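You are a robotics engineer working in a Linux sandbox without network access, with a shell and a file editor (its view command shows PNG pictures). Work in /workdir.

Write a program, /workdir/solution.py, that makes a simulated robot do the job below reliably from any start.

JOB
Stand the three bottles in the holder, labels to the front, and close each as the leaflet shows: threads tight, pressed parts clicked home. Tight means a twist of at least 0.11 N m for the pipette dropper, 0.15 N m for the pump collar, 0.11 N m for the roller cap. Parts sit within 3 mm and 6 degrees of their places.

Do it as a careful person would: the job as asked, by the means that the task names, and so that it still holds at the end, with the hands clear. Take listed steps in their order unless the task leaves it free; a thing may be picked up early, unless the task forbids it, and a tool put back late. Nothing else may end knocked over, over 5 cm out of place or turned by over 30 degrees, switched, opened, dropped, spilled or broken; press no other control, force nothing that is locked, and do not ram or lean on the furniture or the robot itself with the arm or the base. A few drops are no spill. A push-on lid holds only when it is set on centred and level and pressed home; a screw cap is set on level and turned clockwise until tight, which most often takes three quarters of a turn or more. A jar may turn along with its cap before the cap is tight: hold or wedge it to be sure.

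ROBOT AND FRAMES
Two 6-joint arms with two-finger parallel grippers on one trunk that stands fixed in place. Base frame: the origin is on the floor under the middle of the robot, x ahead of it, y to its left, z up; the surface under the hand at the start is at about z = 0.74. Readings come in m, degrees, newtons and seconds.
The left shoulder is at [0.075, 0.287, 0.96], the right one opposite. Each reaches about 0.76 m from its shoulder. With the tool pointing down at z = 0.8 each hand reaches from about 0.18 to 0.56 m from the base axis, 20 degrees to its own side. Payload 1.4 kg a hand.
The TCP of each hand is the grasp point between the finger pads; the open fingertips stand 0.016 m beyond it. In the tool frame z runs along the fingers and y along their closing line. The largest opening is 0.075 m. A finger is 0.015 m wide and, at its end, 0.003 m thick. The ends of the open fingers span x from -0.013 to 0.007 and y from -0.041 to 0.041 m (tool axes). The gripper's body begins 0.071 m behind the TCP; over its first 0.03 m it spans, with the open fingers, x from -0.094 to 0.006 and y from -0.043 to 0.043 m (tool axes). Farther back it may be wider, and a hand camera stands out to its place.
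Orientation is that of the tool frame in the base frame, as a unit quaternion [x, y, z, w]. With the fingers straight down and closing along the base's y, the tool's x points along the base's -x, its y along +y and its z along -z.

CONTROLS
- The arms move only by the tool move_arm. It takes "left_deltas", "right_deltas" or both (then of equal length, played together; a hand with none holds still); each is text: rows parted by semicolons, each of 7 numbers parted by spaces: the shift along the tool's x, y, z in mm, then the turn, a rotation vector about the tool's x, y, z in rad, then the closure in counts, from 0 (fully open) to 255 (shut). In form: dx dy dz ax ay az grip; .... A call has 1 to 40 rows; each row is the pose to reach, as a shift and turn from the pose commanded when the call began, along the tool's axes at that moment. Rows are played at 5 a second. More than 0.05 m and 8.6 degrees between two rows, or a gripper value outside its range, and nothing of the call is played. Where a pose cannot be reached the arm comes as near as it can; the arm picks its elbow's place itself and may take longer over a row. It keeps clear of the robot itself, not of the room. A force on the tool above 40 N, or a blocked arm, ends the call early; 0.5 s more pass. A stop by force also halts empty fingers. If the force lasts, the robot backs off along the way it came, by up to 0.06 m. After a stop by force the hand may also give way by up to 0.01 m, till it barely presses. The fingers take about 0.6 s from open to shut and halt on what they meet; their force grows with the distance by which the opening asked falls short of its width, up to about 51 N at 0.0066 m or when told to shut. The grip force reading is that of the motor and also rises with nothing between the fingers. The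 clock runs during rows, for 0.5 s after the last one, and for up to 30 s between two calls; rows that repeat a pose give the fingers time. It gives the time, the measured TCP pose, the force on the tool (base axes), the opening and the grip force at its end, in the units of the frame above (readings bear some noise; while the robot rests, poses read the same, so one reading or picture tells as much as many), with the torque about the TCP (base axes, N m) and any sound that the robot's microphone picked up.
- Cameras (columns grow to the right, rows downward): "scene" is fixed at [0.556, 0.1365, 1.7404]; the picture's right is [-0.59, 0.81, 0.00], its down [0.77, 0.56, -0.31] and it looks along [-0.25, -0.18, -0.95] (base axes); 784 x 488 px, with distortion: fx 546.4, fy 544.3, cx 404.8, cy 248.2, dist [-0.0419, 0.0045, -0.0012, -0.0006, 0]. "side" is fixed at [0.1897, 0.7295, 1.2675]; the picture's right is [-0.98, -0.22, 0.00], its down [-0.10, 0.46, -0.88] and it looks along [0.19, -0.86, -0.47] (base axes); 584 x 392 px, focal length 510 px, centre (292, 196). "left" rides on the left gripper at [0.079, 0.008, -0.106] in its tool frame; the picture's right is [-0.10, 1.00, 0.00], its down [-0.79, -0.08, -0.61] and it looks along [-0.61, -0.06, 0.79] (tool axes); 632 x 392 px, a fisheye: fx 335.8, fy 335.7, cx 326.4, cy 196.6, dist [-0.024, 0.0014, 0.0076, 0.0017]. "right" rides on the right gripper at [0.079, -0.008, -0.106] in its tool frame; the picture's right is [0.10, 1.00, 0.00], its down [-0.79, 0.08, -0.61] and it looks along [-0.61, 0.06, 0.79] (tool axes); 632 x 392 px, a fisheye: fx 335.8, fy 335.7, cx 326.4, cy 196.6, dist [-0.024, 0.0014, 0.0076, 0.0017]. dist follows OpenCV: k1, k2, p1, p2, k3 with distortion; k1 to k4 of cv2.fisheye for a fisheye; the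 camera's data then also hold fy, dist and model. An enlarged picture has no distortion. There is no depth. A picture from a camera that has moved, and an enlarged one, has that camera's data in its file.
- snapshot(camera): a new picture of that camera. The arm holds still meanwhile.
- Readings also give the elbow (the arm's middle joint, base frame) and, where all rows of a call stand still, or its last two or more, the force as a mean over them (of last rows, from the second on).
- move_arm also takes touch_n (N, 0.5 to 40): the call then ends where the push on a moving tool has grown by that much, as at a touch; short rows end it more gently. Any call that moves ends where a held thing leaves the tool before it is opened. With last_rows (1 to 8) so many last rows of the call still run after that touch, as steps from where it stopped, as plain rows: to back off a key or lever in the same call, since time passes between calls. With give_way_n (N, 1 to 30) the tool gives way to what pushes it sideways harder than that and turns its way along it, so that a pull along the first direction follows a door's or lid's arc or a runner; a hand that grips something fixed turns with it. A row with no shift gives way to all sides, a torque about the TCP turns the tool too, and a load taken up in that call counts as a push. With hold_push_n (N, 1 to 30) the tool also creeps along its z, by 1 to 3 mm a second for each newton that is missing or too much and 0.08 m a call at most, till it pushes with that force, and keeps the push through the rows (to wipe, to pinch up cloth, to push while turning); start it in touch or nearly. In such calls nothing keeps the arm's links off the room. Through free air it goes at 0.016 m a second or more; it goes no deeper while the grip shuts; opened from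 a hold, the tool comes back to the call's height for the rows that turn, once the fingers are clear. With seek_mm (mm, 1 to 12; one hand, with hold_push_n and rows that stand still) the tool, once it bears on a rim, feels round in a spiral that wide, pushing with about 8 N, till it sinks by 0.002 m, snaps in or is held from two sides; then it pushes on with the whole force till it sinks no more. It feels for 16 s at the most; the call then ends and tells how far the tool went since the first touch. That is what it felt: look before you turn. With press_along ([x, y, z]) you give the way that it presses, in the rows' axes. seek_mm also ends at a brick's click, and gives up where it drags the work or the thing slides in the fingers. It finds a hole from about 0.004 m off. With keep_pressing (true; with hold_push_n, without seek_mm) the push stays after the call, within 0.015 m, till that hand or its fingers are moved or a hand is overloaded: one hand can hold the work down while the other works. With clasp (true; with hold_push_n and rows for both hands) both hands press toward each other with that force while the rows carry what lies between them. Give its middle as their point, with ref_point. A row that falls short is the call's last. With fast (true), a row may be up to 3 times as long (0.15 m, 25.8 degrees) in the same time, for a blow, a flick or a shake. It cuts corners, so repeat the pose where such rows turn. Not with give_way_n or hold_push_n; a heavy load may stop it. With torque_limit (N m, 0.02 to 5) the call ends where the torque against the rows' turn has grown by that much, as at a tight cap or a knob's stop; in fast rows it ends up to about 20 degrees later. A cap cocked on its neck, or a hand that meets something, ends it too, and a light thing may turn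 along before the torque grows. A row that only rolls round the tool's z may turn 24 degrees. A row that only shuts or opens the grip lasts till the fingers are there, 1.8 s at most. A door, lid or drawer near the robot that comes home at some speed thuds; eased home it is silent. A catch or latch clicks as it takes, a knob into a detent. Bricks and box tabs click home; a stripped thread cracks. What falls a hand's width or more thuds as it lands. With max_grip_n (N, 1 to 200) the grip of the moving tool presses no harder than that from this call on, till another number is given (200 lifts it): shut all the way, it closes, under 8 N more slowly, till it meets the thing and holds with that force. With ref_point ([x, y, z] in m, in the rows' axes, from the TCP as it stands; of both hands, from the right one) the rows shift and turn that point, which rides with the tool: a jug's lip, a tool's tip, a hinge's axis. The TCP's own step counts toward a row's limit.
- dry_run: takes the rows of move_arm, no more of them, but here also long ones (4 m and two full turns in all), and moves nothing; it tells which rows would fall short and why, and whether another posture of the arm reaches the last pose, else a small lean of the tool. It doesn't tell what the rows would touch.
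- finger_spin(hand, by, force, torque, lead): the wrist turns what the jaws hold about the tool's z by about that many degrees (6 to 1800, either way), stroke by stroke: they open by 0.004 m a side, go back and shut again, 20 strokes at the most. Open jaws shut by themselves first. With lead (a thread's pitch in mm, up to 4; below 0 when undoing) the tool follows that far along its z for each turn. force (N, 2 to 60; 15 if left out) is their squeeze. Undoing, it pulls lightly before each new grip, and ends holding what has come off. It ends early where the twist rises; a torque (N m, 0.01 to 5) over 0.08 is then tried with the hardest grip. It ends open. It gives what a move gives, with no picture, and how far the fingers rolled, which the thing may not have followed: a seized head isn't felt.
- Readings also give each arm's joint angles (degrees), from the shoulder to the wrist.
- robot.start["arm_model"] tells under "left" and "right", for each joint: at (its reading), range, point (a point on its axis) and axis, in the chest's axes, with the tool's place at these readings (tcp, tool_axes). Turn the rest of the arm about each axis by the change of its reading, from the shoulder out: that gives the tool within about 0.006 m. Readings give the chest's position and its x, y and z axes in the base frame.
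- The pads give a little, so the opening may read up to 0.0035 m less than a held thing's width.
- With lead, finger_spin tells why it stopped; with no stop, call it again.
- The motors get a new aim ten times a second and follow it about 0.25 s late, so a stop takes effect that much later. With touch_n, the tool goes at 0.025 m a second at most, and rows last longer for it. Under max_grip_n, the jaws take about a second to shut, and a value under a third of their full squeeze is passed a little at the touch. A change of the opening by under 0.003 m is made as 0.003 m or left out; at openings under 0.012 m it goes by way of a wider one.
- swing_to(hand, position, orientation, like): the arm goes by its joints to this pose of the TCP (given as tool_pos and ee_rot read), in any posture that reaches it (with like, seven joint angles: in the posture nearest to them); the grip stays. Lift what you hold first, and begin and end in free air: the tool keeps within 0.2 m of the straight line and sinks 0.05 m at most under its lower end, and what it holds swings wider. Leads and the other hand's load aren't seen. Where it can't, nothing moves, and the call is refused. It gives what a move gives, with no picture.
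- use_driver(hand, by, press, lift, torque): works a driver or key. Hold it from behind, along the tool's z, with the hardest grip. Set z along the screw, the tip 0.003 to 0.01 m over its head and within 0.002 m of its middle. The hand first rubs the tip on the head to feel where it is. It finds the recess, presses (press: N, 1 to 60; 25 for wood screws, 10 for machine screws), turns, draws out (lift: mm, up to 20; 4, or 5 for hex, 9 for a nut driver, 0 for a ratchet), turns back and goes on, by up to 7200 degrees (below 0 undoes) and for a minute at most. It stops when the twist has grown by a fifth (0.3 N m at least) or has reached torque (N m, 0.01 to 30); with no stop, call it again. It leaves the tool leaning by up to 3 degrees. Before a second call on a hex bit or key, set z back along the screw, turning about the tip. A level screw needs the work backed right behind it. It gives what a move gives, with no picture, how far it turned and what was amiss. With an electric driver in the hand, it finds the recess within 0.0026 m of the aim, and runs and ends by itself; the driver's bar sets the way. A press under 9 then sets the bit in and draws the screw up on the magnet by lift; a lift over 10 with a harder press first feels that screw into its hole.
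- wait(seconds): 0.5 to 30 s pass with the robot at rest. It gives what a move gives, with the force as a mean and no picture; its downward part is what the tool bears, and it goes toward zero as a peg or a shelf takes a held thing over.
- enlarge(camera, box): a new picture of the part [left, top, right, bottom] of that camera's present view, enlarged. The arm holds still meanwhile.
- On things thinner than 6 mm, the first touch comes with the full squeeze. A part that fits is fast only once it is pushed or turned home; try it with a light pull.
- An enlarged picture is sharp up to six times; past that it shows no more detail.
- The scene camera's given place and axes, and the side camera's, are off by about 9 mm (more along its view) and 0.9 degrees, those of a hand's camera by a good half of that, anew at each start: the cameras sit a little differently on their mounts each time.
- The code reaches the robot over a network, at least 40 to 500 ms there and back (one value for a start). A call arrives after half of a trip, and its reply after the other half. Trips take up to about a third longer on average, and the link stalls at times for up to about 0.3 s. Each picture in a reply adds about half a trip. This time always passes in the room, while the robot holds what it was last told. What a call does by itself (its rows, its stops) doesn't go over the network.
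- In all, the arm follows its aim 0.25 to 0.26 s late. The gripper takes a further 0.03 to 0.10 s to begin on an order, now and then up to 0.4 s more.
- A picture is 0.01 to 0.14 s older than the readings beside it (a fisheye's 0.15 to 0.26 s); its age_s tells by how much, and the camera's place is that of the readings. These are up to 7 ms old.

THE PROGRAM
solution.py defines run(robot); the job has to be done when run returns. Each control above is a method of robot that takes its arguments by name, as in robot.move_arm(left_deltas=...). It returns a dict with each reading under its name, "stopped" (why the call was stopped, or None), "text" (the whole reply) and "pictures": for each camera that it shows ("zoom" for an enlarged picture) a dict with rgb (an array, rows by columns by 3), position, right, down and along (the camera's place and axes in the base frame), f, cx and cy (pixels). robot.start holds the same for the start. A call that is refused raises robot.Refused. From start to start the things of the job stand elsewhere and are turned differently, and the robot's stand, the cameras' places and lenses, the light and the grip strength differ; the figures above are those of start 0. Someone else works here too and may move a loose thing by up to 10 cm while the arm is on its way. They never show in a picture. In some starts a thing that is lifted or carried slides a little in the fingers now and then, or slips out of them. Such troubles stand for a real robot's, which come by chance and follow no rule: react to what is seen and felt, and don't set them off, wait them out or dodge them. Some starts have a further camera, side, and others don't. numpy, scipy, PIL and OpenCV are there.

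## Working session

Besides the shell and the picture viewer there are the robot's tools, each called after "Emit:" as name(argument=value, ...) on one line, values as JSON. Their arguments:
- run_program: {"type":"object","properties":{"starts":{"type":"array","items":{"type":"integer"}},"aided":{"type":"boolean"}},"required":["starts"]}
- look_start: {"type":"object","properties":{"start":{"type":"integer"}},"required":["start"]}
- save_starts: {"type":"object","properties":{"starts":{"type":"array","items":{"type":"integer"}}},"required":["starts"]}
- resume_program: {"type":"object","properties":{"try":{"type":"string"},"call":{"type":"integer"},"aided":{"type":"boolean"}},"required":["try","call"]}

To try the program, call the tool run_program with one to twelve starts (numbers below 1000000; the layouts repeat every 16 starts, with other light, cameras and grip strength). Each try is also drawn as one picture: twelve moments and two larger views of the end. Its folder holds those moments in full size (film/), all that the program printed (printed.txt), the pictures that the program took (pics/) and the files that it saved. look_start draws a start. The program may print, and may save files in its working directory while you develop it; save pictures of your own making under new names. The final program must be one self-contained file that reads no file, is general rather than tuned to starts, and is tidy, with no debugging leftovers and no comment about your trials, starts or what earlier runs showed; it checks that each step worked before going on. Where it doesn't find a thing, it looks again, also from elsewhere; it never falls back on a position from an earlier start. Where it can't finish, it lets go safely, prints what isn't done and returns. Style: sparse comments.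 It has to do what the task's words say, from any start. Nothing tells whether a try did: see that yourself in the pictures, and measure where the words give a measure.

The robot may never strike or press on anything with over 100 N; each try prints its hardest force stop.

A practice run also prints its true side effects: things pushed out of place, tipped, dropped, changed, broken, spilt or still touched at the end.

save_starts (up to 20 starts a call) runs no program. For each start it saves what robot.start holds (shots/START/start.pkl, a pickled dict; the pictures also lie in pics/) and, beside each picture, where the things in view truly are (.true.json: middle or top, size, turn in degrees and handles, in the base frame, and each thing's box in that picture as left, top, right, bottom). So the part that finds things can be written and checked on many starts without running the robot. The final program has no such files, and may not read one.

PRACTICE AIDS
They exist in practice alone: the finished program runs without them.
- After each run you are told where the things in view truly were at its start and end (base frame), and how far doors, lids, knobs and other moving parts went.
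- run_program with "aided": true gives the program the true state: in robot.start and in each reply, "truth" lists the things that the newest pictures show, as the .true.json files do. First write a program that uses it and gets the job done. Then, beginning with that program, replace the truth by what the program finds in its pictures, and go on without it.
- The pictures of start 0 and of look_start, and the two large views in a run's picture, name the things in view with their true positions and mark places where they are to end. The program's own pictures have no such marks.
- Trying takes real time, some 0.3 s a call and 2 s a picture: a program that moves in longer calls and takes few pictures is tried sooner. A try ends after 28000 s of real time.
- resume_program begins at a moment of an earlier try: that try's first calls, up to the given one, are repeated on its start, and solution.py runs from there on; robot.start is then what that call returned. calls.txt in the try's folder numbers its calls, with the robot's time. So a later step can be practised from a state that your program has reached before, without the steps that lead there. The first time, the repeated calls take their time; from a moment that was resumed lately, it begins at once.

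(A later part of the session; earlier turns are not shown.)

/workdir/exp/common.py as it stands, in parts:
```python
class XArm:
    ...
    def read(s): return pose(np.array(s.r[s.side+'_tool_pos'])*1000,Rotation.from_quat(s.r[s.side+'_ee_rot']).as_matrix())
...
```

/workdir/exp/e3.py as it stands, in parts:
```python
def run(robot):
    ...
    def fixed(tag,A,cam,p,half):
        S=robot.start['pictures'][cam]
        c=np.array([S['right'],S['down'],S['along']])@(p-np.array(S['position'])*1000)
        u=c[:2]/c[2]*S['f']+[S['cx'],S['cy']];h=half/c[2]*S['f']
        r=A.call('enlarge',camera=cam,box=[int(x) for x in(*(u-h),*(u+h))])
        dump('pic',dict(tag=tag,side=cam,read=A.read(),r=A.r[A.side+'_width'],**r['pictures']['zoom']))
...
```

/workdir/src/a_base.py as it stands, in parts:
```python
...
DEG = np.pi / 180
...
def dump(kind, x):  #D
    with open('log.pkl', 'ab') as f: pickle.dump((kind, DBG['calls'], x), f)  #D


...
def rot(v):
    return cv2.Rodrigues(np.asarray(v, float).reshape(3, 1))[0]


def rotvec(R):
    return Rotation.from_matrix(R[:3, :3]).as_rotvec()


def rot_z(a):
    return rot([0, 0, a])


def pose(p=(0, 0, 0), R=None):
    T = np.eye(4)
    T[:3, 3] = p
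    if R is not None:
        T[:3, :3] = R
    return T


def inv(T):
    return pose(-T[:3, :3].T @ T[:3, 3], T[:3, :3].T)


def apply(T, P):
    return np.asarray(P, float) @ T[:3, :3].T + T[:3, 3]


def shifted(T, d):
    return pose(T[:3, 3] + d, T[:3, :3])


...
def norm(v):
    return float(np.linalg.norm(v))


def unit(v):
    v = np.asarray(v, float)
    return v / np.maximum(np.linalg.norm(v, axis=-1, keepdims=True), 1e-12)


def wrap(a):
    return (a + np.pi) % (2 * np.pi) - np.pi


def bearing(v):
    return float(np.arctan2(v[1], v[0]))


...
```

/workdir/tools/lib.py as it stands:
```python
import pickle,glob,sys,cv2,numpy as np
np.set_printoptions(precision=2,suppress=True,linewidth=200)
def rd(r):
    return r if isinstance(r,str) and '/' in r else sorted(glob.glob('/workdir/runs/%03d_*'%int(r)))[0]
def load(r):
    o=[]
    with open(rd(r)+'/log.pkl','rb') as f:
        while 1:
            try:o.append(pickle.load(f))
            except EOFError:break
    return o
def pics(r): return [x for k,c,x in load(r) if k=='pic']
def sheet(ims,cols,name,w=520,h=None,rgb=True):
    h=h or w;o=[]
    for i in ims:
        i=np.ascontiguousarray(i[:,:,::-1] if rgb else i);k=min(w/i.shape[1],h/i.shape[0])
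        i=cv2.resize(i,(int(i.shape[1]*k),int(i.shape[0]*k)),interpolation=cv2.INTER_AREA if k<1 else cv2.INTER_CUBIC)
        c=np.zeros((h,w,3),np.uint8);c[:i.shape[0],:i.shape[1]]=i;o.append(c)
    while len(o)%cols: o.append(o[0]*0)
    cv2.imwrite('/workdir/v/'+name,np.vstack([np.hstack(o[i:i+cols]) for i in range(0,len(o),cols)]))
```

View /workdir/v/a.jpg

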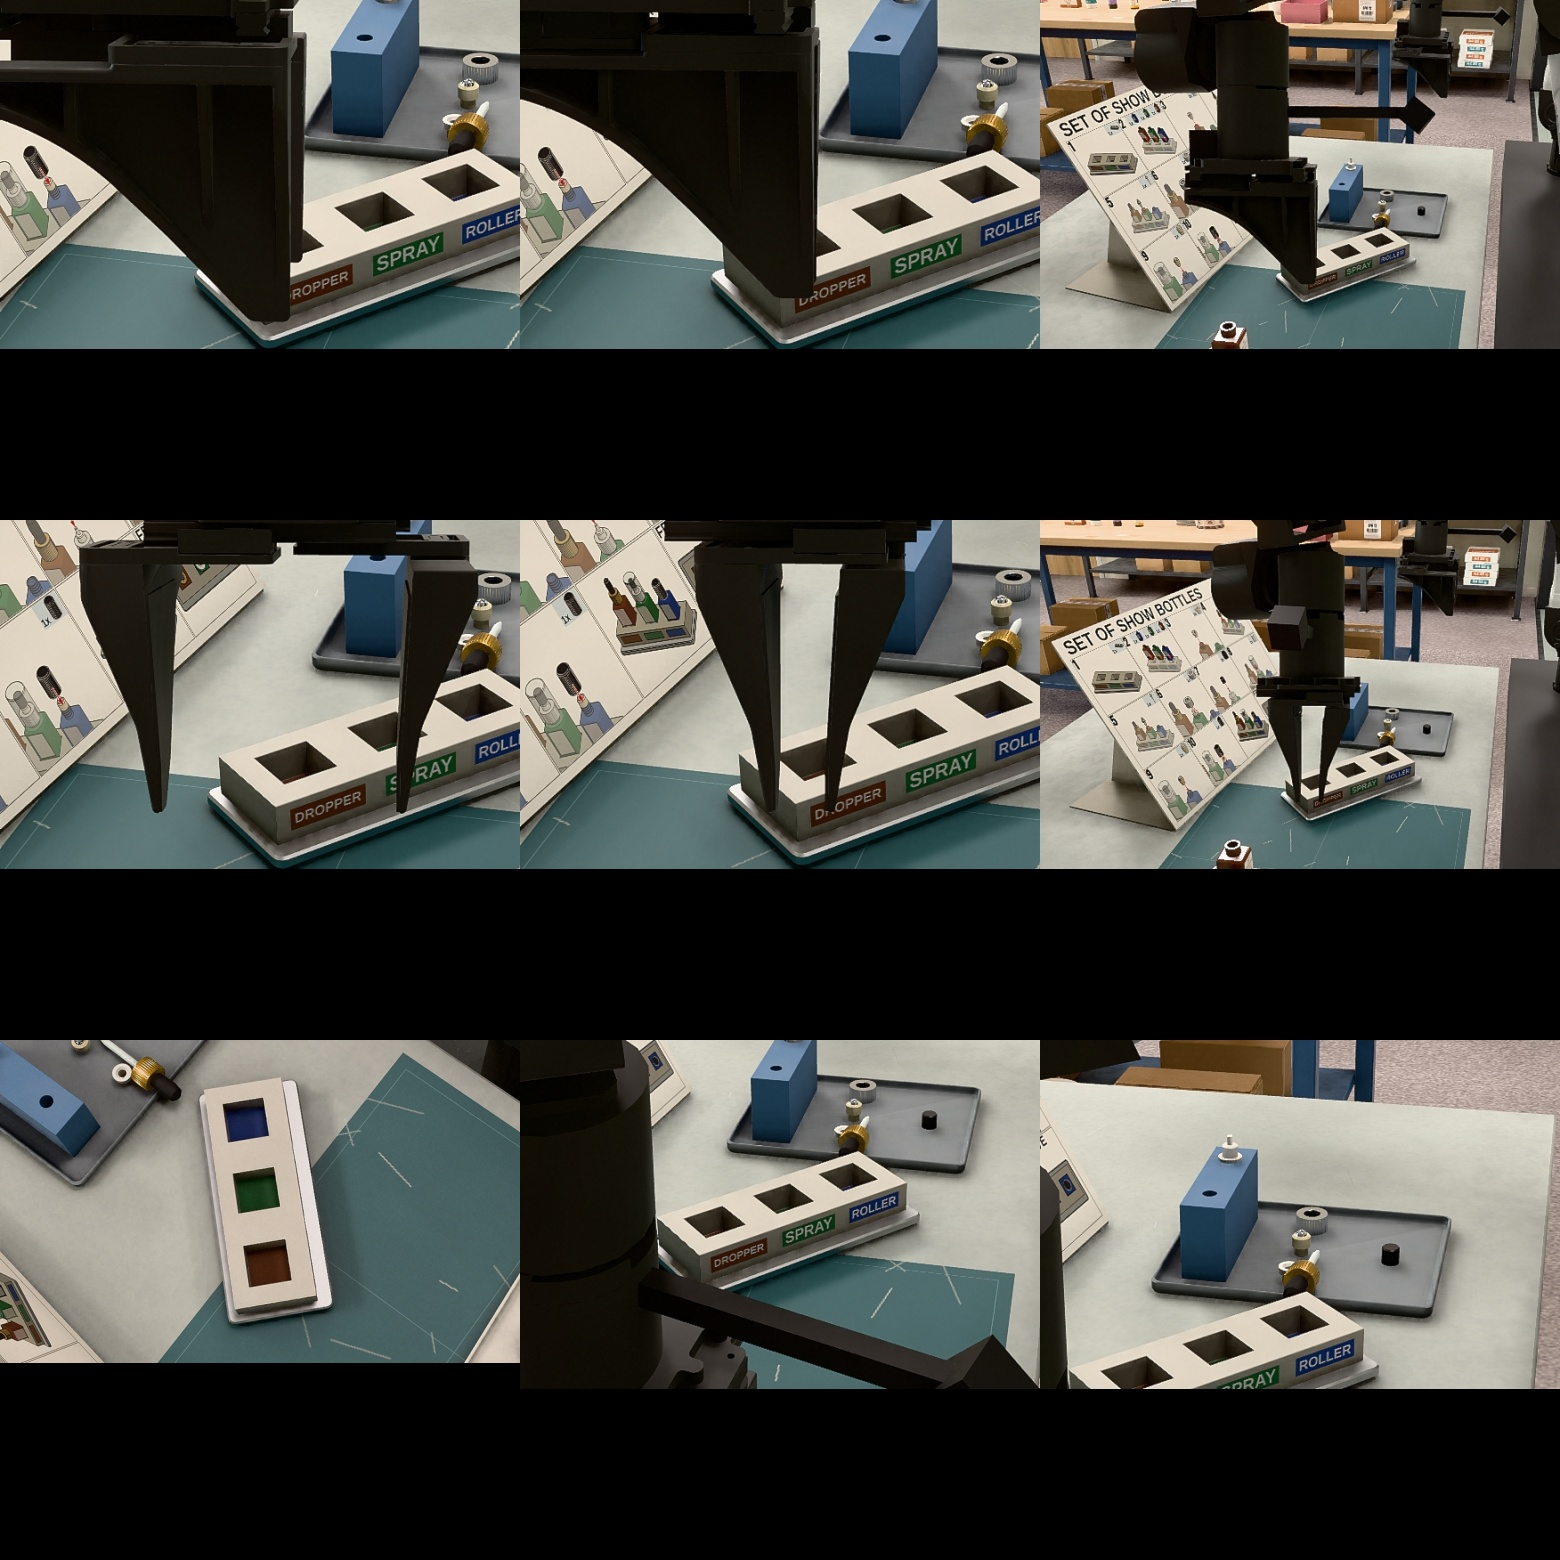

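```bash
cd /workdir; cat > src/b_shapes.py <<'E'
# ---------------------------------------------------------------- solids
# A solid gives the points and tangents of the edges that an eye may see, and tells what lies in it.

def line_points(a, b, step, trim=0.0):
    a, b = np.asarray(a, float), np.asarray(b, float)
    length = norm(b - a)
    n = max(1, int(round(length / step)))
    s = trim + (np.arange(n) + 0.5) / n * (length - 2 * trim)
    t = (b - a) / length
    return a + s[:, None] * t, np.tile(t, (n, 1))


def stacked(pieces):
    pieces = list(pieces) or [(np.zeros((0, 3)), np.zeros((0, 3)))]
    return np.vstack([p for p, _ in pieces]), np.vstack([t for _, t in pieces])


class Lathe:
    """A solid of revolution. Its outline is (r, z) pairs, anticlockwise; a third entry marks a smooth corner."""

    def __init__(self, *outline):
        self.rz = np.array([p[:2] for p in outline], float)
        self.smooth = [len(p) > 2 for p in outline]
        d = np.roll(self.rz, -1, 0) - self.rz
        self.normals = unit(np.c_[d[:, 1], -d[:, 0]])
        self.foot = self.rz[:, 1].min() - 1
        cells = np.round((self.rz - [0, self.foot]) * 10).astype(np.int32)
        grid = np.zeros(cells.max(0)[::-1] + 10, np.uint8)
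        cv2.fillPoly(grid, [cells], 1)
        self.grid = cv2.erode(grid, np.ones((5, 5), np.uint8)) > 0

    def inside(self, P):
        i = np.clip((P[..., 2] - self.foot) * 10 + 0.5, 0, self.grid.shape[0] - 1).astype(int)
        j = np.clip(np.hypot(P[..., 0], P[..., 1]) * 10 + 0.5, 0, self.grid.shape[1] - 1).astype(int)
        return self.grid[i, j]

    def edges(self, eye, step):
        out, away, toward = [], norm(eye[:2]) + 1e-9, bearing(eye)
        for i, (r, z) in enumerate(self.rz):
            if r > 0:
                n = max(10, int(2 * np.pi * r / step))
                a = toward + (np.arange(n) + 0.5) * 2 * np.pi / n
                if self.smooth[i]:
                    facing = [nr * (away * np.cos(a - toward) - r) + nz * (eye[2] - z)
                              for nr, nz in (self.normals[i - 1], self.normals[i])]
                    a = a[facing[0] * facing[1] < 0]
                out.append((np.c_[r * np.cos(a), r * np.sin(a), z + 0 * a], np.c_[-np.sin(a), np.cos(a), 0 * a]))
            nr, nz = self.normals[i]
            r2, z2 = self.rz[(i + 1) % len(self.rz)]
            c = (nr * r - nz * (eye[2] - z)) / (nr * away) if nr > 0.1 else 2
            if abs(c) < 1 and np.hypot(r2 - r, z2 - z) > 0.5 * step:
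                for a in toward + np.arccos(c) * np.array([-1, 1]):
                    out.append(line_points([r * np.cos(a), r * np.sin(a), z],
                                           [r2 * np.cos(a), r2 * np.sin(a), z2], step))
        return stacked(out)

    def hull(self):
        a = np.arange(12) * np.pi / 6
        return np.vstack([np.c_[r * np.cos(a), r * np.sin(a), z + 0 * a] for r, z in self.rz])


class Box:
    """A box; with rounded edges only its outline is seen."""

    def __init__(self, low, high, radius=0.0):
        self.middle = (np.array(low, float) + high) / 2
        self.half = np.array(high, float) - self.middle - radius
        self.radius = radius

    def depth(self, P):
        d = np.abs(P - self.middle) - self.half
        if not self.radius:
            return -d.max(-1)
        return self.radius - np.linalg.norm(np.maximum(d, 0), axis=-1)

    def inside(self, P):
        return self.depth(P) > 0.1

    def edges(self, eye, step):
        out, axes = [], np.eye(3)
        for k in np.flatnonzero(self.half > 0.5):
            i, j = (k + 1) % 3, (k + 2) % 3
            for si, sj in ((1, 1), (1, -1), (-1, 1), (-1, -1)):
                if (si < 0 and not self.half[i]) or (sj < 0 and not self.half[j]):
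                    continue
                p = self.middle + si * self.half[i] * axes[i] + sj * self.half[j] * axes[j]
                if self.radius:
                    v = eye - p
                    turn = np.arccos(min(1.0, self.radius / np.hypot(v[i], v[j])))
                    a = wrap(np.arctan2(sj * v[j], si * v[i]) + np.array([-turn, turn]))
                    a = a[(a >= 0) & (a <= np.pi / 2)]
                    if not len(a):
                        continue
                    p = p + self.radius * (si * np.cos(a[0]) * axes[i] + sj * np.sin(a[0]) * axes[j])
                out.append(line_points(p - self.half[k] * axes[k], p + self.half[k] * axes[k], step, 0.4))
        return stacked(out)

    def hull(self):
        signs = np.array([[x, y, z] for x in (-1, 1) for y in (-1, 1) for z in (-1, 1)])
        return self.middle + signs * (self.half + self.radius)


class Union:
    """Solids, each at a pose of its own if one is given, less some box-shaped hollows."""

    def __init__(self, *members, hollows=()):
        self.members = [m if isinstance(m, tuple) else (m, np.eye(4)) for m in members]
        self.hollows = hollows

    def inside(self, P):
        hit = np.zeros(P.shape[:-1], bool)
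        for solid, T in self.members:
            hit |= solid.inside(apply(inv(T), P))
        for hollow in self.hollows:
            hit &= hollow.depth(P) < -0.1
        return hit

    def edges(self, eye, step):
        out = [hollow.edges(eye, step) for hollow in self.hollows]
        for solid, T in self.members:
            P, t = solid.edges(apply(inv(T), eye), step)
            out.append((apply(T, P), t @ T[:3, :3].T))
        return stacked(out)

    def hull(self):
        return np.vstack([apply(T, solid.hull()) for solid, T in self.members])
E
cat > src/c_vision.py <<'E'
# ---------------------------------------------------------------- seeing

RAY_STEPS = np.cumsum(0.4 * 1.075 ** np.arange(48))


class Fit:
    """A pose in the camera's frame, what the picture tells of it, and the share of its edges that were found."""

    def __init__(self, T, info, support, count):
        self.T, self.info, self.support, self.count = T, info, support, count


def twist(T):
    return np.r_[T[:3, 3], rotvec(T)]


def from_twist(x):
    return pose(x[:3], rot(x[3:]))


def spread(xy, z, tilt, yaw):
    """A prior on a pose, in its own frame: millimetres and degrees."""
    return np.diag(1 / np.array([xy, xy, z, tilt * DEG, tilt * DEG, yaw * DEG]) ** 2)


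class View:
    """An undistorted picture. Poses that its methods take are in the camera's frame."""

    def __init__(self, picture):
        self.rgb = np.asarray(picture["rgb"], np.float32)
        self.f = float(picture["f"])
        self.centre = np.array([picture["cx"], picture["cy"]], float) - 0.5
        self.size = np.array(self.rgb.shape[1::-1])
        self.camera = camera_pose(picture)
        self.fingers = None
        self.maps = {}
        soft = cv2.GaussianBlur(self.rgb, (0, 0), 1.0)
        self.soft = soft
        self.gx = cv2.Sobel(soft, cv2.CV_32F, 1, 0, scale=0.125)
        self.gy = cv2.Sobel(soft, cv2.CV_32F, 0, 1, scale=0.125)
        slope = np.sqrt((self.gx ** 2 + self.gy ** 2).sum(2))
        self.grain = max(0.35, float(np.percentile(slope[::4, ::4], 40)))

    def project(self, P):
        return P[..., :2] / np.maximum(P[..., 2:], 1.0) * self.f + self.centre

    def rays(self, uv):
        uv = (np.asarray(uv, float) - self.centre) / self.f
        return np.concatenate([uv, np.ones_like(uv[..., :1])], -1)

    def on_level(self, uv, z):
        d = self.rays(uv) @ self.camera[:3, :3].T
        return self.camera[:3, 3] + d * (z - self.camera[2, 3]) / np.minimum(d[..., 2:], -1e-6)

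    def shows(self, uv, border=4):
        return ((uv > border) & (uv < self.size - 1 - border)).all(-1)

    def sample(self, image, uv):
        uv = np.asarray(uv, np.float32)
        flat = uv.reshape(len(uv), -1, 2)
        got = cv2.remap(image, flat[..., 0], flat[..., 1], cv2.INTER_LINEAR, borderMode=cv2.BORDER_REPLICATE)
        return got.reshape(uv.shape[:-1] + image.shape[2:])

    def hidden(self, P, blockers):
        hit = np.zeros(len(P), bool) if self.fingers is None else self.fingers.hide(P)
        for solid, T in blockers:
            ball = apply(T, solid.hull())
            middle = ball.mean(0)
            near = np.linalg.norm(np.cross(unit(P), middle), axis=1) < np.linalg.norm(ball - middle, axis=1).max()
            near &= ~hit
            path = P[near, None] - unit(P[near])[:, None] * RAY_STEPS[:, None]
            hit[near] = solid.inside(apply(inv(T), path)).any(1)
        return hit

    def visible_edges(self, solid, T, blockers=(), gap=5.0):
        P, t = solid.edges(inv(T)[:3, 3], gap * norm(T[:3, 3]) / self.f)
        Q = apply(T, P)
        keep = self.shows(self.project(Q)) & (Q[:, 2] > 20)
        keep &= np.linalg.norm(np.cross(unit(Q), t @ T[:3, :3].T), axis=1) > 0.25
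        keep[keep] = ~self.hidden(Q[keep], [(solid, T), *blockers])
        return P[keep], t[keep]

    def outline(self, P, t, T):
        Q = apply(T, P)
        uv = self.project(Q)
        along = unit(self.project(Q + 0.05 * t @ T[:3, :3].T) - uv)
        return Q, uv, np.c_[-along[:, 1], along[:, 0]]

    def nearest_edges(self, uv, n, reach):
        """Along each normal: the offset of the likeliest edge, and how clear that edge is."""
        s = np.arange(-reach - 1, reach + 1.01, 0.5)
        at = uv[:, None] + s[:, None] * n[:, None]
        side = np.c_[n[:, 1], -n[:, 0]][:, None]
        gx = sum(self.sample(self.gx, at + k * side) for k in (-1.5, 0, 1.5)) / 3
        gy = sum(self.sample(self.gy, at + k * side) for k in (-1.5, 0, 1.5)) / 3
        nx, ny = n[:, 0, None, None], n[:, 1, None, None]
        across = np.linalg.norm(gx * nx + gy * ny, axis=2)
        askew = np.linalg.norm(gy * nx - gx * ny, axis=2)
        a, b, c = across[:, :-4], across[:, 2:-2], across[:, 4:]
        peak = (b >= across[:, 1:-3]) & (b > across[:, 3:-1]) & (askew[:, 2:-2] < 0.5 * b)
        clear = np.where(peak, b ** 2 / (b ** 2 + (3 * self.grain) ** 2), 0)
        best = (clear * b ** 0.25 * np.exp(-0.7 * (s[2:-2] / reach) ** 2)).argmax(1)
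        rows = np.arange(len(uv))
        a, b, c = a[rows, best], b[rows, best], c[rows, best]
        shift = np.clip(0.5 * (c - a) / np.maximum(2 * b - a - c, 1e-6), -0.6, 0.6)
        return s[2:-2][best] + shift, clear[rows, best]

    def refine(self, solid, T, prior, mean=None, blockers=(), reach=6.0, gap=5.0):
        """Moves the solid until its edges lie on those of the picture."""
        mean = T if mean is None else mean
        info, support, P = np.zeros((6, 6)), 0.0, ()
        for k, r in enumerate(np.r_[np.geomspace(reach, 2.0, 6), 2.0]):
            if k % 3 == 0:
                P, t = self.visible_edges(solid, T, blockers, gap)
            if len(P) < 8:
                return Fit(T, np.zeros((6, 6)), 0.0, 0)
            Q, uv, n = self.outline(P, t, T)
            off, clear = self.nearest_edges(uv, n, r)
            g = np.c_[n, -(n * Q[:, :2]).sum(1) / Q[:, 2]] * self.f / Q[:, 2:] @ T[:3, :3]
            J = np.c_[g, np.cross(P, g)]
            pull, x = twist(inv(T) @ mean), np.zeros(6)
            for scale in (r / 2, r / 3, r / 4):
                w = clear / (1 + ((off - J @ x) / scale) ** 2) ** 2 * min(1.0, 40 / len(P)) / (0.15 * r) ** 2
                info = J.T @ (w[:, None] * J)
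                x = np.linalg.solve(info + prior, J.T @ (w * off) + prior @ pull)
            T = T @ from_twist(x)
            support = float((clear * np.exp(-0.5 * ((off - J @ x) / 0.8) ** 2)).mean())
        self.last = (uv, n, off, clear)  #D
        return Fit(T, info, support, len(P))

    def edge_maps(self, slack):
        """For each of twelve directions: how clear an edge lies within slack pixels."""
        if slack not in self.maps:
            xx, xy, yy = (self.gx ** 2).sum(2), (self.gx * self.gy).sum(2), (self.gy ** 2).sum(2)
            total = xx + yy + 1e-6
            clear = total / (total + (4 * self.grain) ** 2 + 0.5 * cv2.GaussianBlur(total, (0, 0), 2.5))
            disc = cv2.getStructuringElement(cv2.MORPH_ELLIPSE, (2 * slack + 1,) * 2)
            maps = []
            for a in np.arange(12) * np.pi / 12:
                c, s = np.float32(np.cos(a)), np.float32(np.sin(a))
                share = np.square(np.square(np.square((xx * c * c + 2 * xy * c * s + yy * s * s) / total)))
                m = cv2.GaussianBlur(cv2.dilate(clear * share, disc), (0, 0), 0.5 * slack + 0.3)
                m[[0, -1]] = m[:, [0, -1]] = 0.15
                maps.append(m)
            self.maps[slack] = np.array(maps)
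        return self.maps[slack]

    def match(self, solid, T, shifts, slack, blockers=(), most=120):
        """How well the solid's edges agree with the picture for each of many shifts of it."""
        P, t = self.visible_edges(solid, T, blockers, 4.0)
        if len(P) < 8:
            return np.zeros(len(shifts))
        some = np.unique(np.linspace(0, len(P) - 1, most).astype(int))
        Q, _, n = self.outline(P[some], t[some], T)
        which = np.round(np.arctan2(n[:, 1], n[:, 0]) * 12 / np.pi).astype(int) % 12
        uv = np.clip(self.project(Q + shifts[:, None]) + 0.5, 0, self.size - 1).astype(int)
        return self.edge_maps(slack)[which, uv[..., 1], uv[..., 0]].mean(1)

    def search(self, solid, T, prior, within, blockers=(), gap=5.0, tries=2):
        """Fits the solid at the places that match best, up to some millimetres across the view."""
        pixel = T[2, 3] / self.f
        slack = int(np.clip(round(within / pixel / 25), 1, 4))
        step = max(1.5 * slack * pixel, within / 25)
        g = np.arange(-int(within / step), int(within / step) + 1) * step
        ray = unit(T[:3, 3])
        a = unit(np.cross([0, 1, 0], ray))
        shifts = (g[:, None, None] * a + g[None, :, None] * np.cross(ray, a)).reshape(-1, 3)
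        stiff = T[:3, :3] @ prior[:3, :3] @ T[:3, :3].T
        shifts = shifts - np.outer(shifts @ stiff @ ray / (ray @ stiff @ ray), ray)
        score = self.match(solid, T, shifts, slack, blockers).reshape(len(g), len(g))
        tops = np.flatnonzero((score == ndimage.maximum_filter(score, 3)) & (score >= 0.85 * score.max()))
        tops = tops[np.argsort(-score.ravel()[tops])[:tries]]
        fits = [self.refine(solid, shifted(T, shifts[i]), prior, T, blockers, 4.0 + slack, gap) for i in tops]
        return max(fits, key=lambda fit: fit.support)


def camera_pose(picture):
    axes = np.array([picture["right"], picture["down"], picture["along"]], float).T
    return pose(np.array(picture["position"], float) * 1000, Rotation.from_matrix(axes).as_matrix())
E
cat >> tools/lib.py <<'E'
def src(*names,g=None):
    for n in names:
        f=glob.glob('/workdir/src/%s_*.py'%n)[0]
        exec(compile(open(f).read(),f,'exec'),g)
def draw(v,items,k=1,blockers=(),crop=None):
    im=np.clip(v.rgb,0,255).astype(np.uint8)
    im=cv2.resize(im,None,fx=k,fy=k,interpolation=cv2.INTER_CUBIC);allp=[]
    for s,T in items:
        P,t=v.visible_edges(s,T,[b for b in list(items)+list(blockers) if b[1] is not T])
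        if len(P)==0: continue
        Q,uv,n=v.outline(P,t,T);off,cl=v.nearest_edges(uv,n,2.0)
        for u,o,c in zip((uv+.5)*k-.5,off,cl):
            cv2.circle(im,(int(round(u[0])),int(round(u[1]))),1,(0,255,0) if c>.5 and abs(o)<.8 else (255,0,0),-1);allp.append(u)
    if crop is not None and allp:
        a=np.maximum(np.min(allp,0)-crop,0).astype(int);b=(np.max(allp,0)+crop).astype(int);im=im[a[1]:b[1],a[0]:b[0]]
    return im
def fitdims(G,make,x0,sig,obs,prior,rounds=3,reach=(4,3,2),gap=5,verbose=True):
    """obs: list of [view,T,mean,blockers]; refines dims and poses together (Schur complement)."""
    from scipy.spatial import cKDTree
    x=np.array(x0,float);x0=x.copy();sig=np.array(sig,float)
    for it in range(rounds*3):
        r=reach[min(it//3,len(reach)-1)];H=np.diag(1/sig**2);b=H@(x0-x);S=make(x);keep=[];res=[]
        Sd=[make(x+0.05*np.eye(len(x))[j]) for j in range(len(x))]
        for o in obs:
            v,T,mean,bl=o[:4];pr=o[4] if len(o)>4 else prior
            P,t=v.visible_edges(S,T,bl,gap)
            if len(P)<8: continue
            Q,uv,n=v.outline(P,t,T);off,cl=v.nearest_edges(uv,n,r)
            g=np.c_[n,-(n*Q[:,:2]).sum(1)/Q[:,2]]*v.f/Q[:,2:]@T[:3,:3];J=np.c_[g,np.cross(P,g)];D=[]
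            for s in Sd:
                P2,t2=s.edges(G['inv'](T)[:3,3],gap*np.linalg.norm(T[:3,3])/v.f);d,i=cKDTree(np.c_[P2,t2*3]).query(np.c_[P,t*3])
                e=P2[i]-P;tm=G['unit'](t+t2[i]);e-=tm*(e*tm).sum(1)[:,None];e[np.linalg.norm(e,axis=1)>.12]=0
                D.append((e*g).sum(1)/.05)
            D=np.array(D).T;w=cl/(1+(off/(r/3))**2)**2*min(1,60/len(P))/.3**2
            A=J.T@(w[:,None]*J)+pr;B=J.T@(w[:,None]*D);a=J.T@(w*off)+pr@G['twist'](G['inv'](T)@mean);Ai=np.linalg.inv(A)
            H+=D.T@(w[:,None]*D)-B.T@Ai@B;b+=D.T@(w*off)-B.T@Ai@a;keep.append((o,Ai,a,B));res.append((cl*np.exp(-.5*(off/.8)**2)).mean())
        dx=np.linalg.solve(H,b);x+=dx
        for o,Ai,a,B in keep:o[1]=o[1]@G['from_twist'](Ai@(a-B@dx))
    if verbose: print('dims',x,'\n  sd',np.sqrt(np.diag(np.linalg.inv(H))),'support',np.round(np.mean(res),3),np.round(np.min(res),3))
    return x
E
cat > /tmp/h.py <<'E'
import sys;sys.path.insert(0,'/workdir/tools')
from lib import *
src('a','b','c',g=globals())
import time
def make(x):
    L,W,p,h,zf,zp=x
    return Union(Box([-L,-W,zp],[L,W,36]),hollows=[Box([c-h,-h,zf],[c+h,h,36]) for c in(-p,0,p)])
x=[98,33,62,18,14,6]
P=[p for p in pics('/workdir/runs/005_start13') if p['tag']=='cal']
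H=pose([417,-61,740],rot_z(-34*DEG));ims=[];obs=[]
for p in P:
    t=time.time();v=View(p);T=inv(v.camera)@H
    f=v.search(make(x),T,spread(10,10,4,4),35,gap=8)
    f=v.refine(make(x),f.T,spread(10,10,4,4),T,reach=10,gap=8)
    obs.append([v,f.T,T,()]);print(round(f.support,2),f.count,round(time.time()-t,2),end=' | ')
x=fitdims(globals(),make,x,[5,5,.01,3,5,3],obs,spread(20,20,6,6),4,(10,6,3,2),8)
sheet([draw(o[0],[(make(x),o[1])]) for o in obs[::8]],3,'a.jpg')
pickle.dump([o[1] for o in obs],open('/tmp/T13.pkl','wb'))
E
python3 /tmp/h.py
```

```text
0.6 259 0.31 | 0.54 282 0.26 | 0.4 330 0.27 | 0.4 268 0.27 | 0.55 289 0.26 | 0.55 324 0.28 | 0.53 325 0.27 | 0.57 280 0.25 | 0.5 327 0.29 | 0.49 349 0.3 | 0.53 328 0.29 | 0.54 288 0.26 | 0.49 287 0.28 | 0.58 308 0.28 | 0.51 269 0.26 | 0.51 272 0.27 | 0.55 280 0.25 | 0.51 358 0.28 | 0.53 332 0.28 | 0.51 328 0.26 | 0.45 324 0.27 | 0.49 322 0.27 | 0.43 329 0.28 | 0.45 325 0.25 | 0.46 381 0.3 | 0.49 280 0.27 | 0.47 251 0.21 | 0.5 255 0.2 | 0.42 353 0.25 | 0.46 294 0.23 | 0.56 263 0.21 | 0.46 311 0.22 | 0.53 292 0.22 | 0.47 284 0.2 | 0.46 371 0.24 | 0.52 294 0.25 | 0.45 254 0.25 | 0.55 288 0.27 | 0.51 279 0.29 | 0.52 294 0.27 | 0.53 366 0.3 | 0.47 276 0.27 | 0.43 346 0.29 | 0.53 370 0.31 | dims [94.87 32.72 62.   17.15 15.59 10.56] 
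  sd [0.02 0.01 0.01 0.01 0.04 0.05] support 0.611 0.432
```

View /workdir/v/a.jpg

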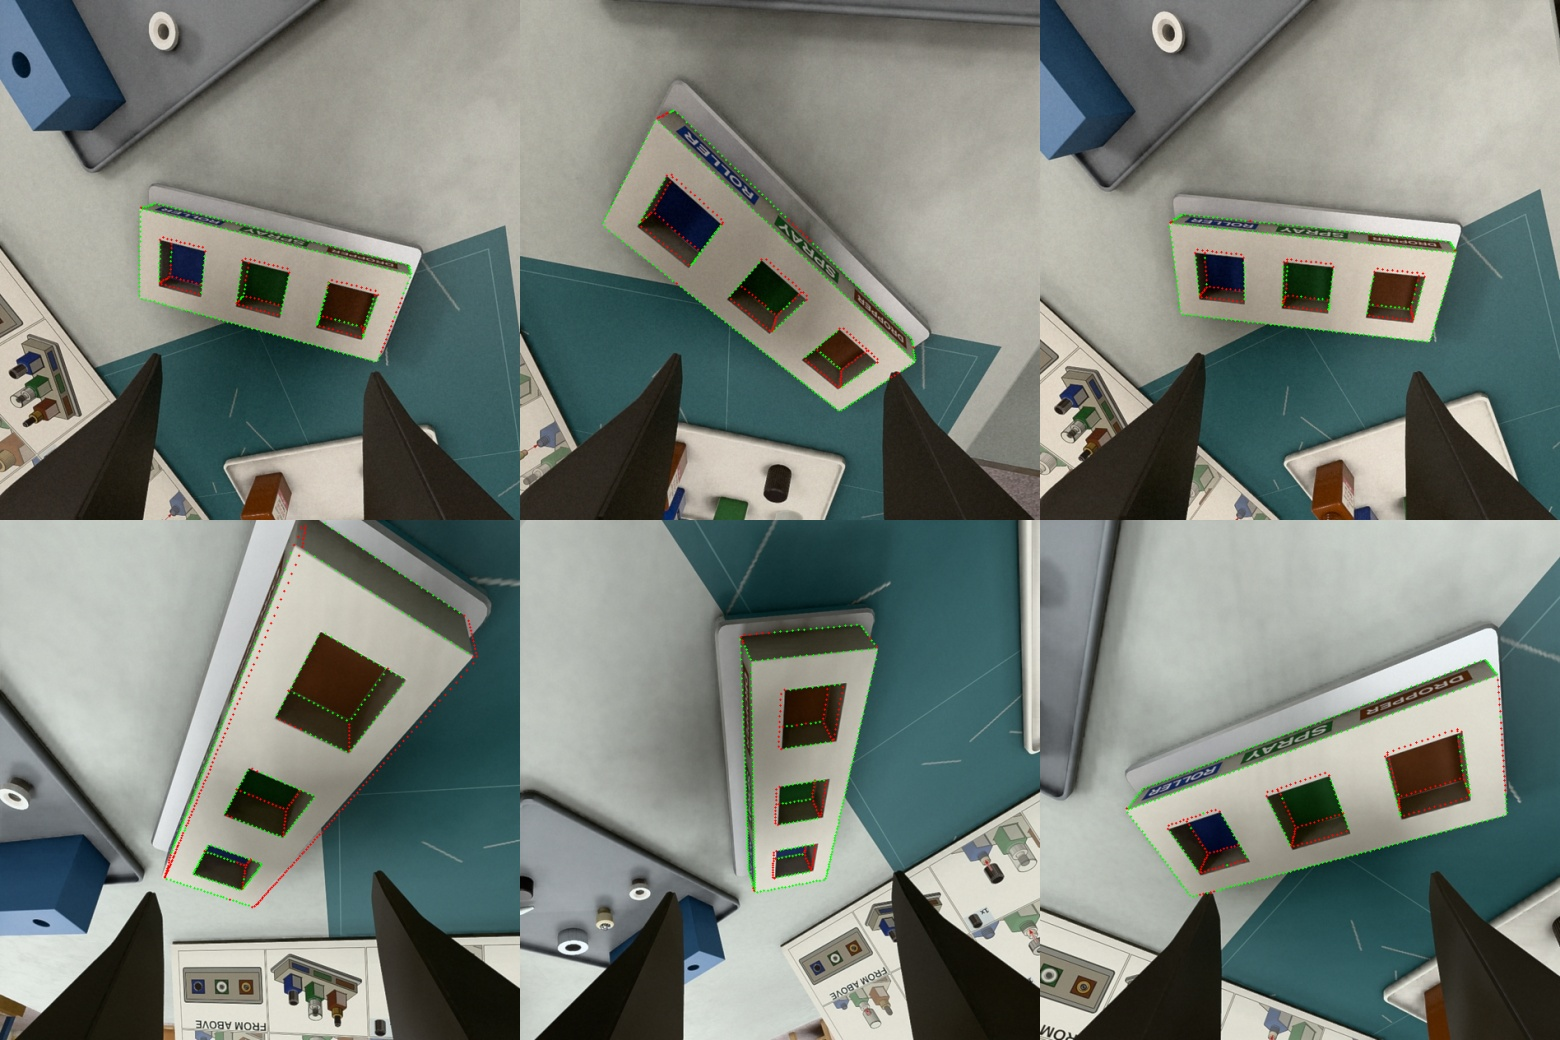

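```bash
cd /workdir; cat > /tmp/h.py <<'E'
import sys;sys.path.insert(0,'/workdir/tools')
from lib import *
src('a','b','c',g=globals())
import time
def make(x):
    L,W,p,h,zf,zp,yo,yb,PL,PW,r=x
    return Union(Box([-L,yb-W,zp],[L,yb+W,36]),Box([-PL,-PW,0],[PL,PW,zp],r),hollows=[Box([c-h,yo-h,zf],[c+h,yo+h,36]) for c in(-p,0,p)])
x=[98,34,64,17.7,14,8,2,0,105,45,1]
P=[p for p in pics('/workdir/runs/005_start13') if p['tag']=='cal']
H=pose([417,-61,740],rot_z(-34*DEG));ims=[];obs=[]
for p in P:
    t=time.time();v=View(p);T=inv(v.camera)@H
    f=v.search(make(x),T,spread(10,10,4,4),35,gap=8)
    f=v.refine(make(x),f.T,spread(10,10,4,4),T,reach=10,gap=8);v.maps={}
    obs.append([v,f.T,T,()]);print(round(f.support,2),end=' ')
x=fitdims(globals(),make,x,[5,5,3,3,5,3,3,3,.01,.01,1],obs,spread(20,20,6,6),4,(8,5,3,2),8)
sheet([draw(o[0],[(make(x),o[1])],2,crop=20) for o in obs[8::16]],3,'a.jpg')
pickle.dump([o[1] for o in obs],open('/tmp/T13.pkl','wb'))
for o,p in zip(obs,P):
    E=o[0].camera@o[1]@inv(H)
    print(p['side'],np.array(p['r'][p['side']+'_joint angles']),apply(inv(E),p['read'][:3,3])-p['read'][:3,3],-rotvec(E)/DEG)
E
python3 /tmp/h.py
```

```text
0.75 0.81 0.72 0.66 0.75 0.77 0.74 0.81 0.76 0.78 0.73 0.76 0.66 0.74 0.71 0.77 0.73 0.67 0.68 0.7 0.74 0.62 0.66 0.71 0.72 0.71 0.71 0.68 0.69 0.73 0.73 0.69 0.79 0.72 0.68 0.74 0.69 0.77 0.75 0.78 0.63 0.78 0.65 0.64 dims [ 99.24  34.37  64.89  17.92  12.86  10.02   2.31   0.28 105.    45.     0.47] 
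  sd [0.03 0.01 0.02 0.01 0.04 0.04 0.02 0.02 0.01 0.01 0.09] support 0.783 0.656
right [ 46.1  34.2   0.   66.   77.  103.7 -15. ] [-1.17 -9.61  5.81] [-1.49  0.4  -0.99]
right [ 44.   27.1   0.   80.4  66.5 100.  -52.3] [ 0.38 -7.45  5.25] [-1.71  1.23 -0.7 ]
right [ 51.7  23.4   0.   96.8  51.6 120.8  81.3] [ -7.07 -10.37  -3.09] [-1.49 -0.07 -1.2 ]
right [23.  37.8  0.  64.1 79.6 81.4 83. ] [-6.83 -5.84  5.64] [-0.81  0.79 -0.78]
right [ 35.   -6.7   0.  132.5  21.2  93.8  27.6] [ -8.38 -11.92  -2.98] [-1.36  1.12 -1.36]
right [26.9 33.9  0.  75.  65.1 84.3 31.5] [-5.6  -6.6   5.31] [-2.26  1.32 -0.84]
right [ 34.1  32.4   0.   78.2  62.3  88.6 -13.3] [ -3.13 -12.2    3.87] [-1.33  1.03 -1.18]
right [ 39.   22.5   0.   83.7  64.6  93.  -72.4] [ 1.74 -8.48  4.62] [-1.31  1.46 -1.15]
right [ 37.1  22.4   0.   94.9  50.1  89.  -54.8] [ -1.46 -11.21   2.86] [-1.    1.1  -0.71]
right [32.6 24.6  0.  95.9 46.2 96.5 67.9] [-10.29  -8.12   0.44] [-0.64  0.52 -0.81]
right [ 32.9  34.4   0.   79.   58.6  84.2 -33.9] [ -0.69 -13.74   4.15] [-1.18  0.9  -1.34]
right [ 20.1  18.5   0.  100.7  46.3  69.2 -33.9] [ -4.03 -11.95   1.61] [-0.74  1.56 -1.09]
right [23.6 21.2  0.  94.  50.6 76.7  7.9] [ -5.96 -11.72   3.1 ] [-1.17  1.23 -1.18]
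right [ 27.2  38.    0.   66.8  73.2  75.7 -56.5] [  1.19 -12.4    4.5 ] [-0.66  1.03 -1.43]
right [ 15.3   5.    0.  117.7  37.1  63.9 -61.2] [ -3.96 -11.54   1.23] [-0.21  1.79 -1.19]
right [ 29.7   3.2   0.  114.6  38.3  84.3 -11.2] [ -5.94 -13.     0.88] [-0.89  1.06 -1.11]
right [ 38.8  34.5   0.   64.7  76.6  94.9 -16.7] [ -1.81 -10.65   5.72] [-1.2   0.6  -1.14]
right [ 36.   23.5   0.  100.6  37.8  93.1  -2.7] [ -5.23 -12.13   1.08] [-1.45  1.   -0.52]
right [27.5 25.9  0.  90.4 50.8 84.7 25.6] [-7.58 -9.03  3.1 ] [-1.6   1.03 -0.91]
right [ 55.4  22.    0.  105.1  41.2 127.9  67.8] [-7.09 -9.39 -1.59] [-2.21  0.61 -0.8 ]
right [ 27.1  20.5   0.   98.3  44.3  78.2 -21. ] [ -4.04 -11.99   2.4 ] [-0.93  1.22 -0.92]
right [ 31.7  18.6   0.  100.8  43.4  89.1  16.4] [ -6.85 -12.01   1.39] [-1.42  1.06 -1.11]
left [ 53.9  38.1   0.   69.7  56.5 105.4  15.3] [-8.53 -6.57 -1.39] [ 2.22 -1.08 -1.33]
left [  40.7   51.9    0.    45.6   79.4   74.8 -102.3] [-3.02  0.82  0.75] [-0.48 -0.72 -1.42]
left [46.9 32.6  0.  89.6 33.9 99.7 42.4] [-3.63 -2.2  -0.02] [ 0.52 -0.05 -1.54]
left [ 29.6   6.5   0.  121.4  17.5  66.  -40.9] [-5.96  0.75  1.45] [ 0.3  -1.21 -1.31]
left [ 42.3  33.6   0.   62.6  70.8  83.7 -64. ] [-4.14  2.21  0.89] [-0.55 -0.4  -1.25]
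left [ 48.9   5.    0.  123.5  15.1  96.9  23.9] [-7.55 -3.47  0.66] [ 1.68 -1.33 -1.46]
left [ 40.8  54.3   0.   45.   74.3  72.6 -68.1] [-4.36  0.19  0.19] [-0.41 -0.76 -1.43]
left [ 32.4  28.3   0.   83.   52.   69.6 -29.5] [-5.2  -0.01  0.91] [-0.09 -0.89 -1.65]
left [38.9 30.7  0.  71.  64.7 83.9 76.6] [-2.96 -3.42  3.45] [ 0.27 -0.92 -1.47]
left [41.  42.5  0.  62.  63.1 85.9 24.8] [-5.49 -3.48  1.05] [ 0.92 -1.15 -1.27]
left [ 60.6  33.    0.   74.7  59.1 113.3  30.2] [-6.59 -2.48 -0.89] [ 0.16  0.67 -1.52]
left [ 29.7  13.9   0.  108.6  29.9  66.8 -22.1] [-5.55  0.61  1.78] [ 0.21 -1.03 -1.21]
left [ 41.8  36.6   0.   80.6  40.8  79.5 -18.2] [-3.99  0.97  0.24] [-0.1  -0.58 -1.37]
left [ 53.6  24.1   0.   88.1  49.6 104.6  56.1] [-4.37 -2.13  0.97] [ 0.08  0.43 -1.47]
left [51.3 27.3  0.  76.8 58.1 99.2  4.3] [-10.58  -7.77   1.68] [ 2.02 -1.09 -1.59]
left [45.7 46.   0.  49.3 76.7 95.7 79.1] [-3.49 -4.    1.86] [-0.14  0.01 -1.77]
left [ 31.5  36.6   0.   66.2  68.   67.6 -88. ] [-3.58  1.16  1.21] [-0.25 -0.92 -1.43]
left [ 55.5  44.    0.   52.9  73.  106.7  19.8] [-7.51 -5.96 -1.21] [ 1.41 -0.39 -1.34]
left [44.5 47.2  0.  59.3 67.1 97.4 86.6] [-2.99 -4.08  0.01] [ 0.07  0.08 -1.75]
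left [ 62.   51.5   0.   47.   80.3 120.8  93.4] [-5.22 -5.03 -1.45] [ 0.19  0.66 -1.46]
left [ 45.9  42.5   0.   63.5  59.8  86.  -37. ] [-5.55 -0.22 -0.32] [-0.33 -0.39 -1.49]
left [ 50.5  45.2   0.   62.8  61.1 108.4  68.2] [-2.68 -2.89 -0.04] [ 0.09  0.37 -1.4 ]
```

View /workdir/v/a.jpg

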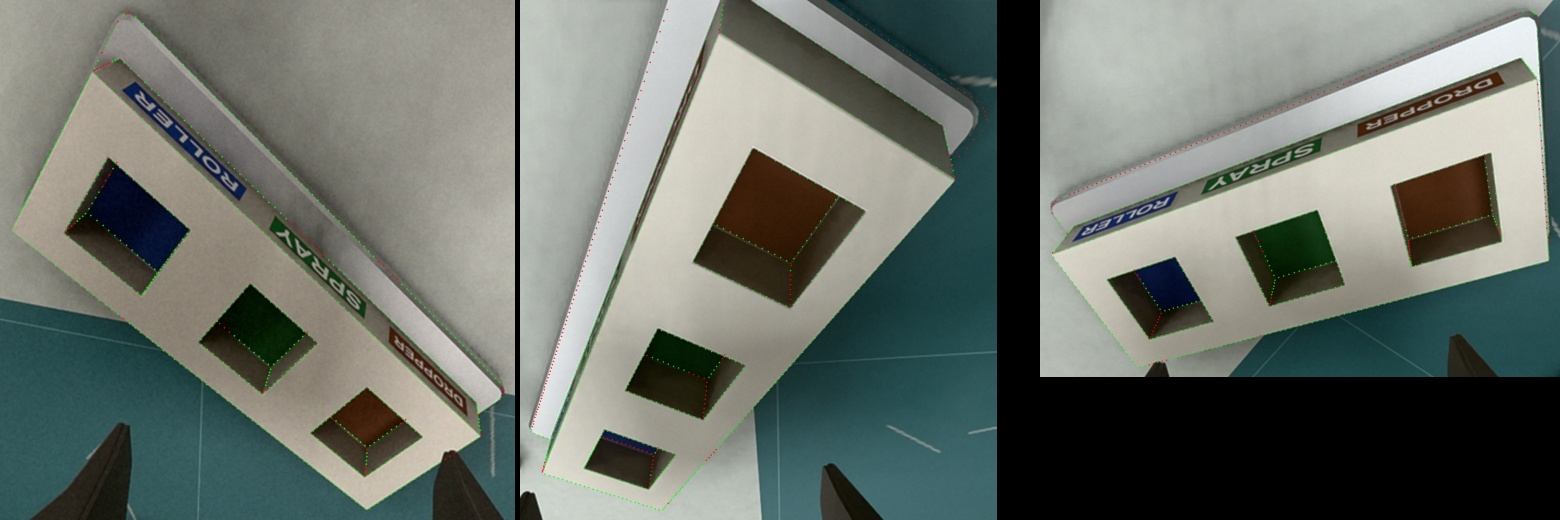

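```bash
cd /workdir
cat > /tmp/f.py <<'E'
import sys;sys.path.insert(0,'/workdir/tools')
from lib import *
src('a','b','c',g=globals())
P=pics('/workdir/runs/005_start0');ims=[]
for i,ax,off in((1,0,None),(4,1,None)):
    p=P[i];v=View(p);T=inv(v.camera)@p['read'];eye=inv(T)[:3,3];print(eye)
    a=np.arange(-60,30,.125) if ax==0 else np.arange(-45,45,.125);z=np.arange(-80,25,.125)
    A,Z=np.meshgrid(a,z);X=np.stack([A,0*A+np.sign(eye[1])*9,Z] if ax==0 else [0*A+3,A,Z],-1)
    im=v.sample(v.rgb,v.project(apply(T,X)));im=(255*(np.clip(im,0,255)/255)**.5).astype(np.uint8)
    for k in range(0,len(a),80): cv2.line(im,(k,0),(k,len(z)),(255,255,0),1);cv2.putText(im,'%d'%a[k],(k+2,12),0,.4,(255,0,0))
    for k in range(0,len(z),80): cv2.line(im,(0,k),(len(a),k),(255,255,0),1);cv2.putText(im,'%d'%z[k],(2,k+24),0,.4,(255,0,0))
    ims.append(im)
cv2.imwrite('v/a.jpg',np.hstack(ims)[:,:,::-1])
E
python3 /tmp/f.py
```

```text
[ 43.29 514.28 -95.17]
[515.6  -45.56 -80.69]
```

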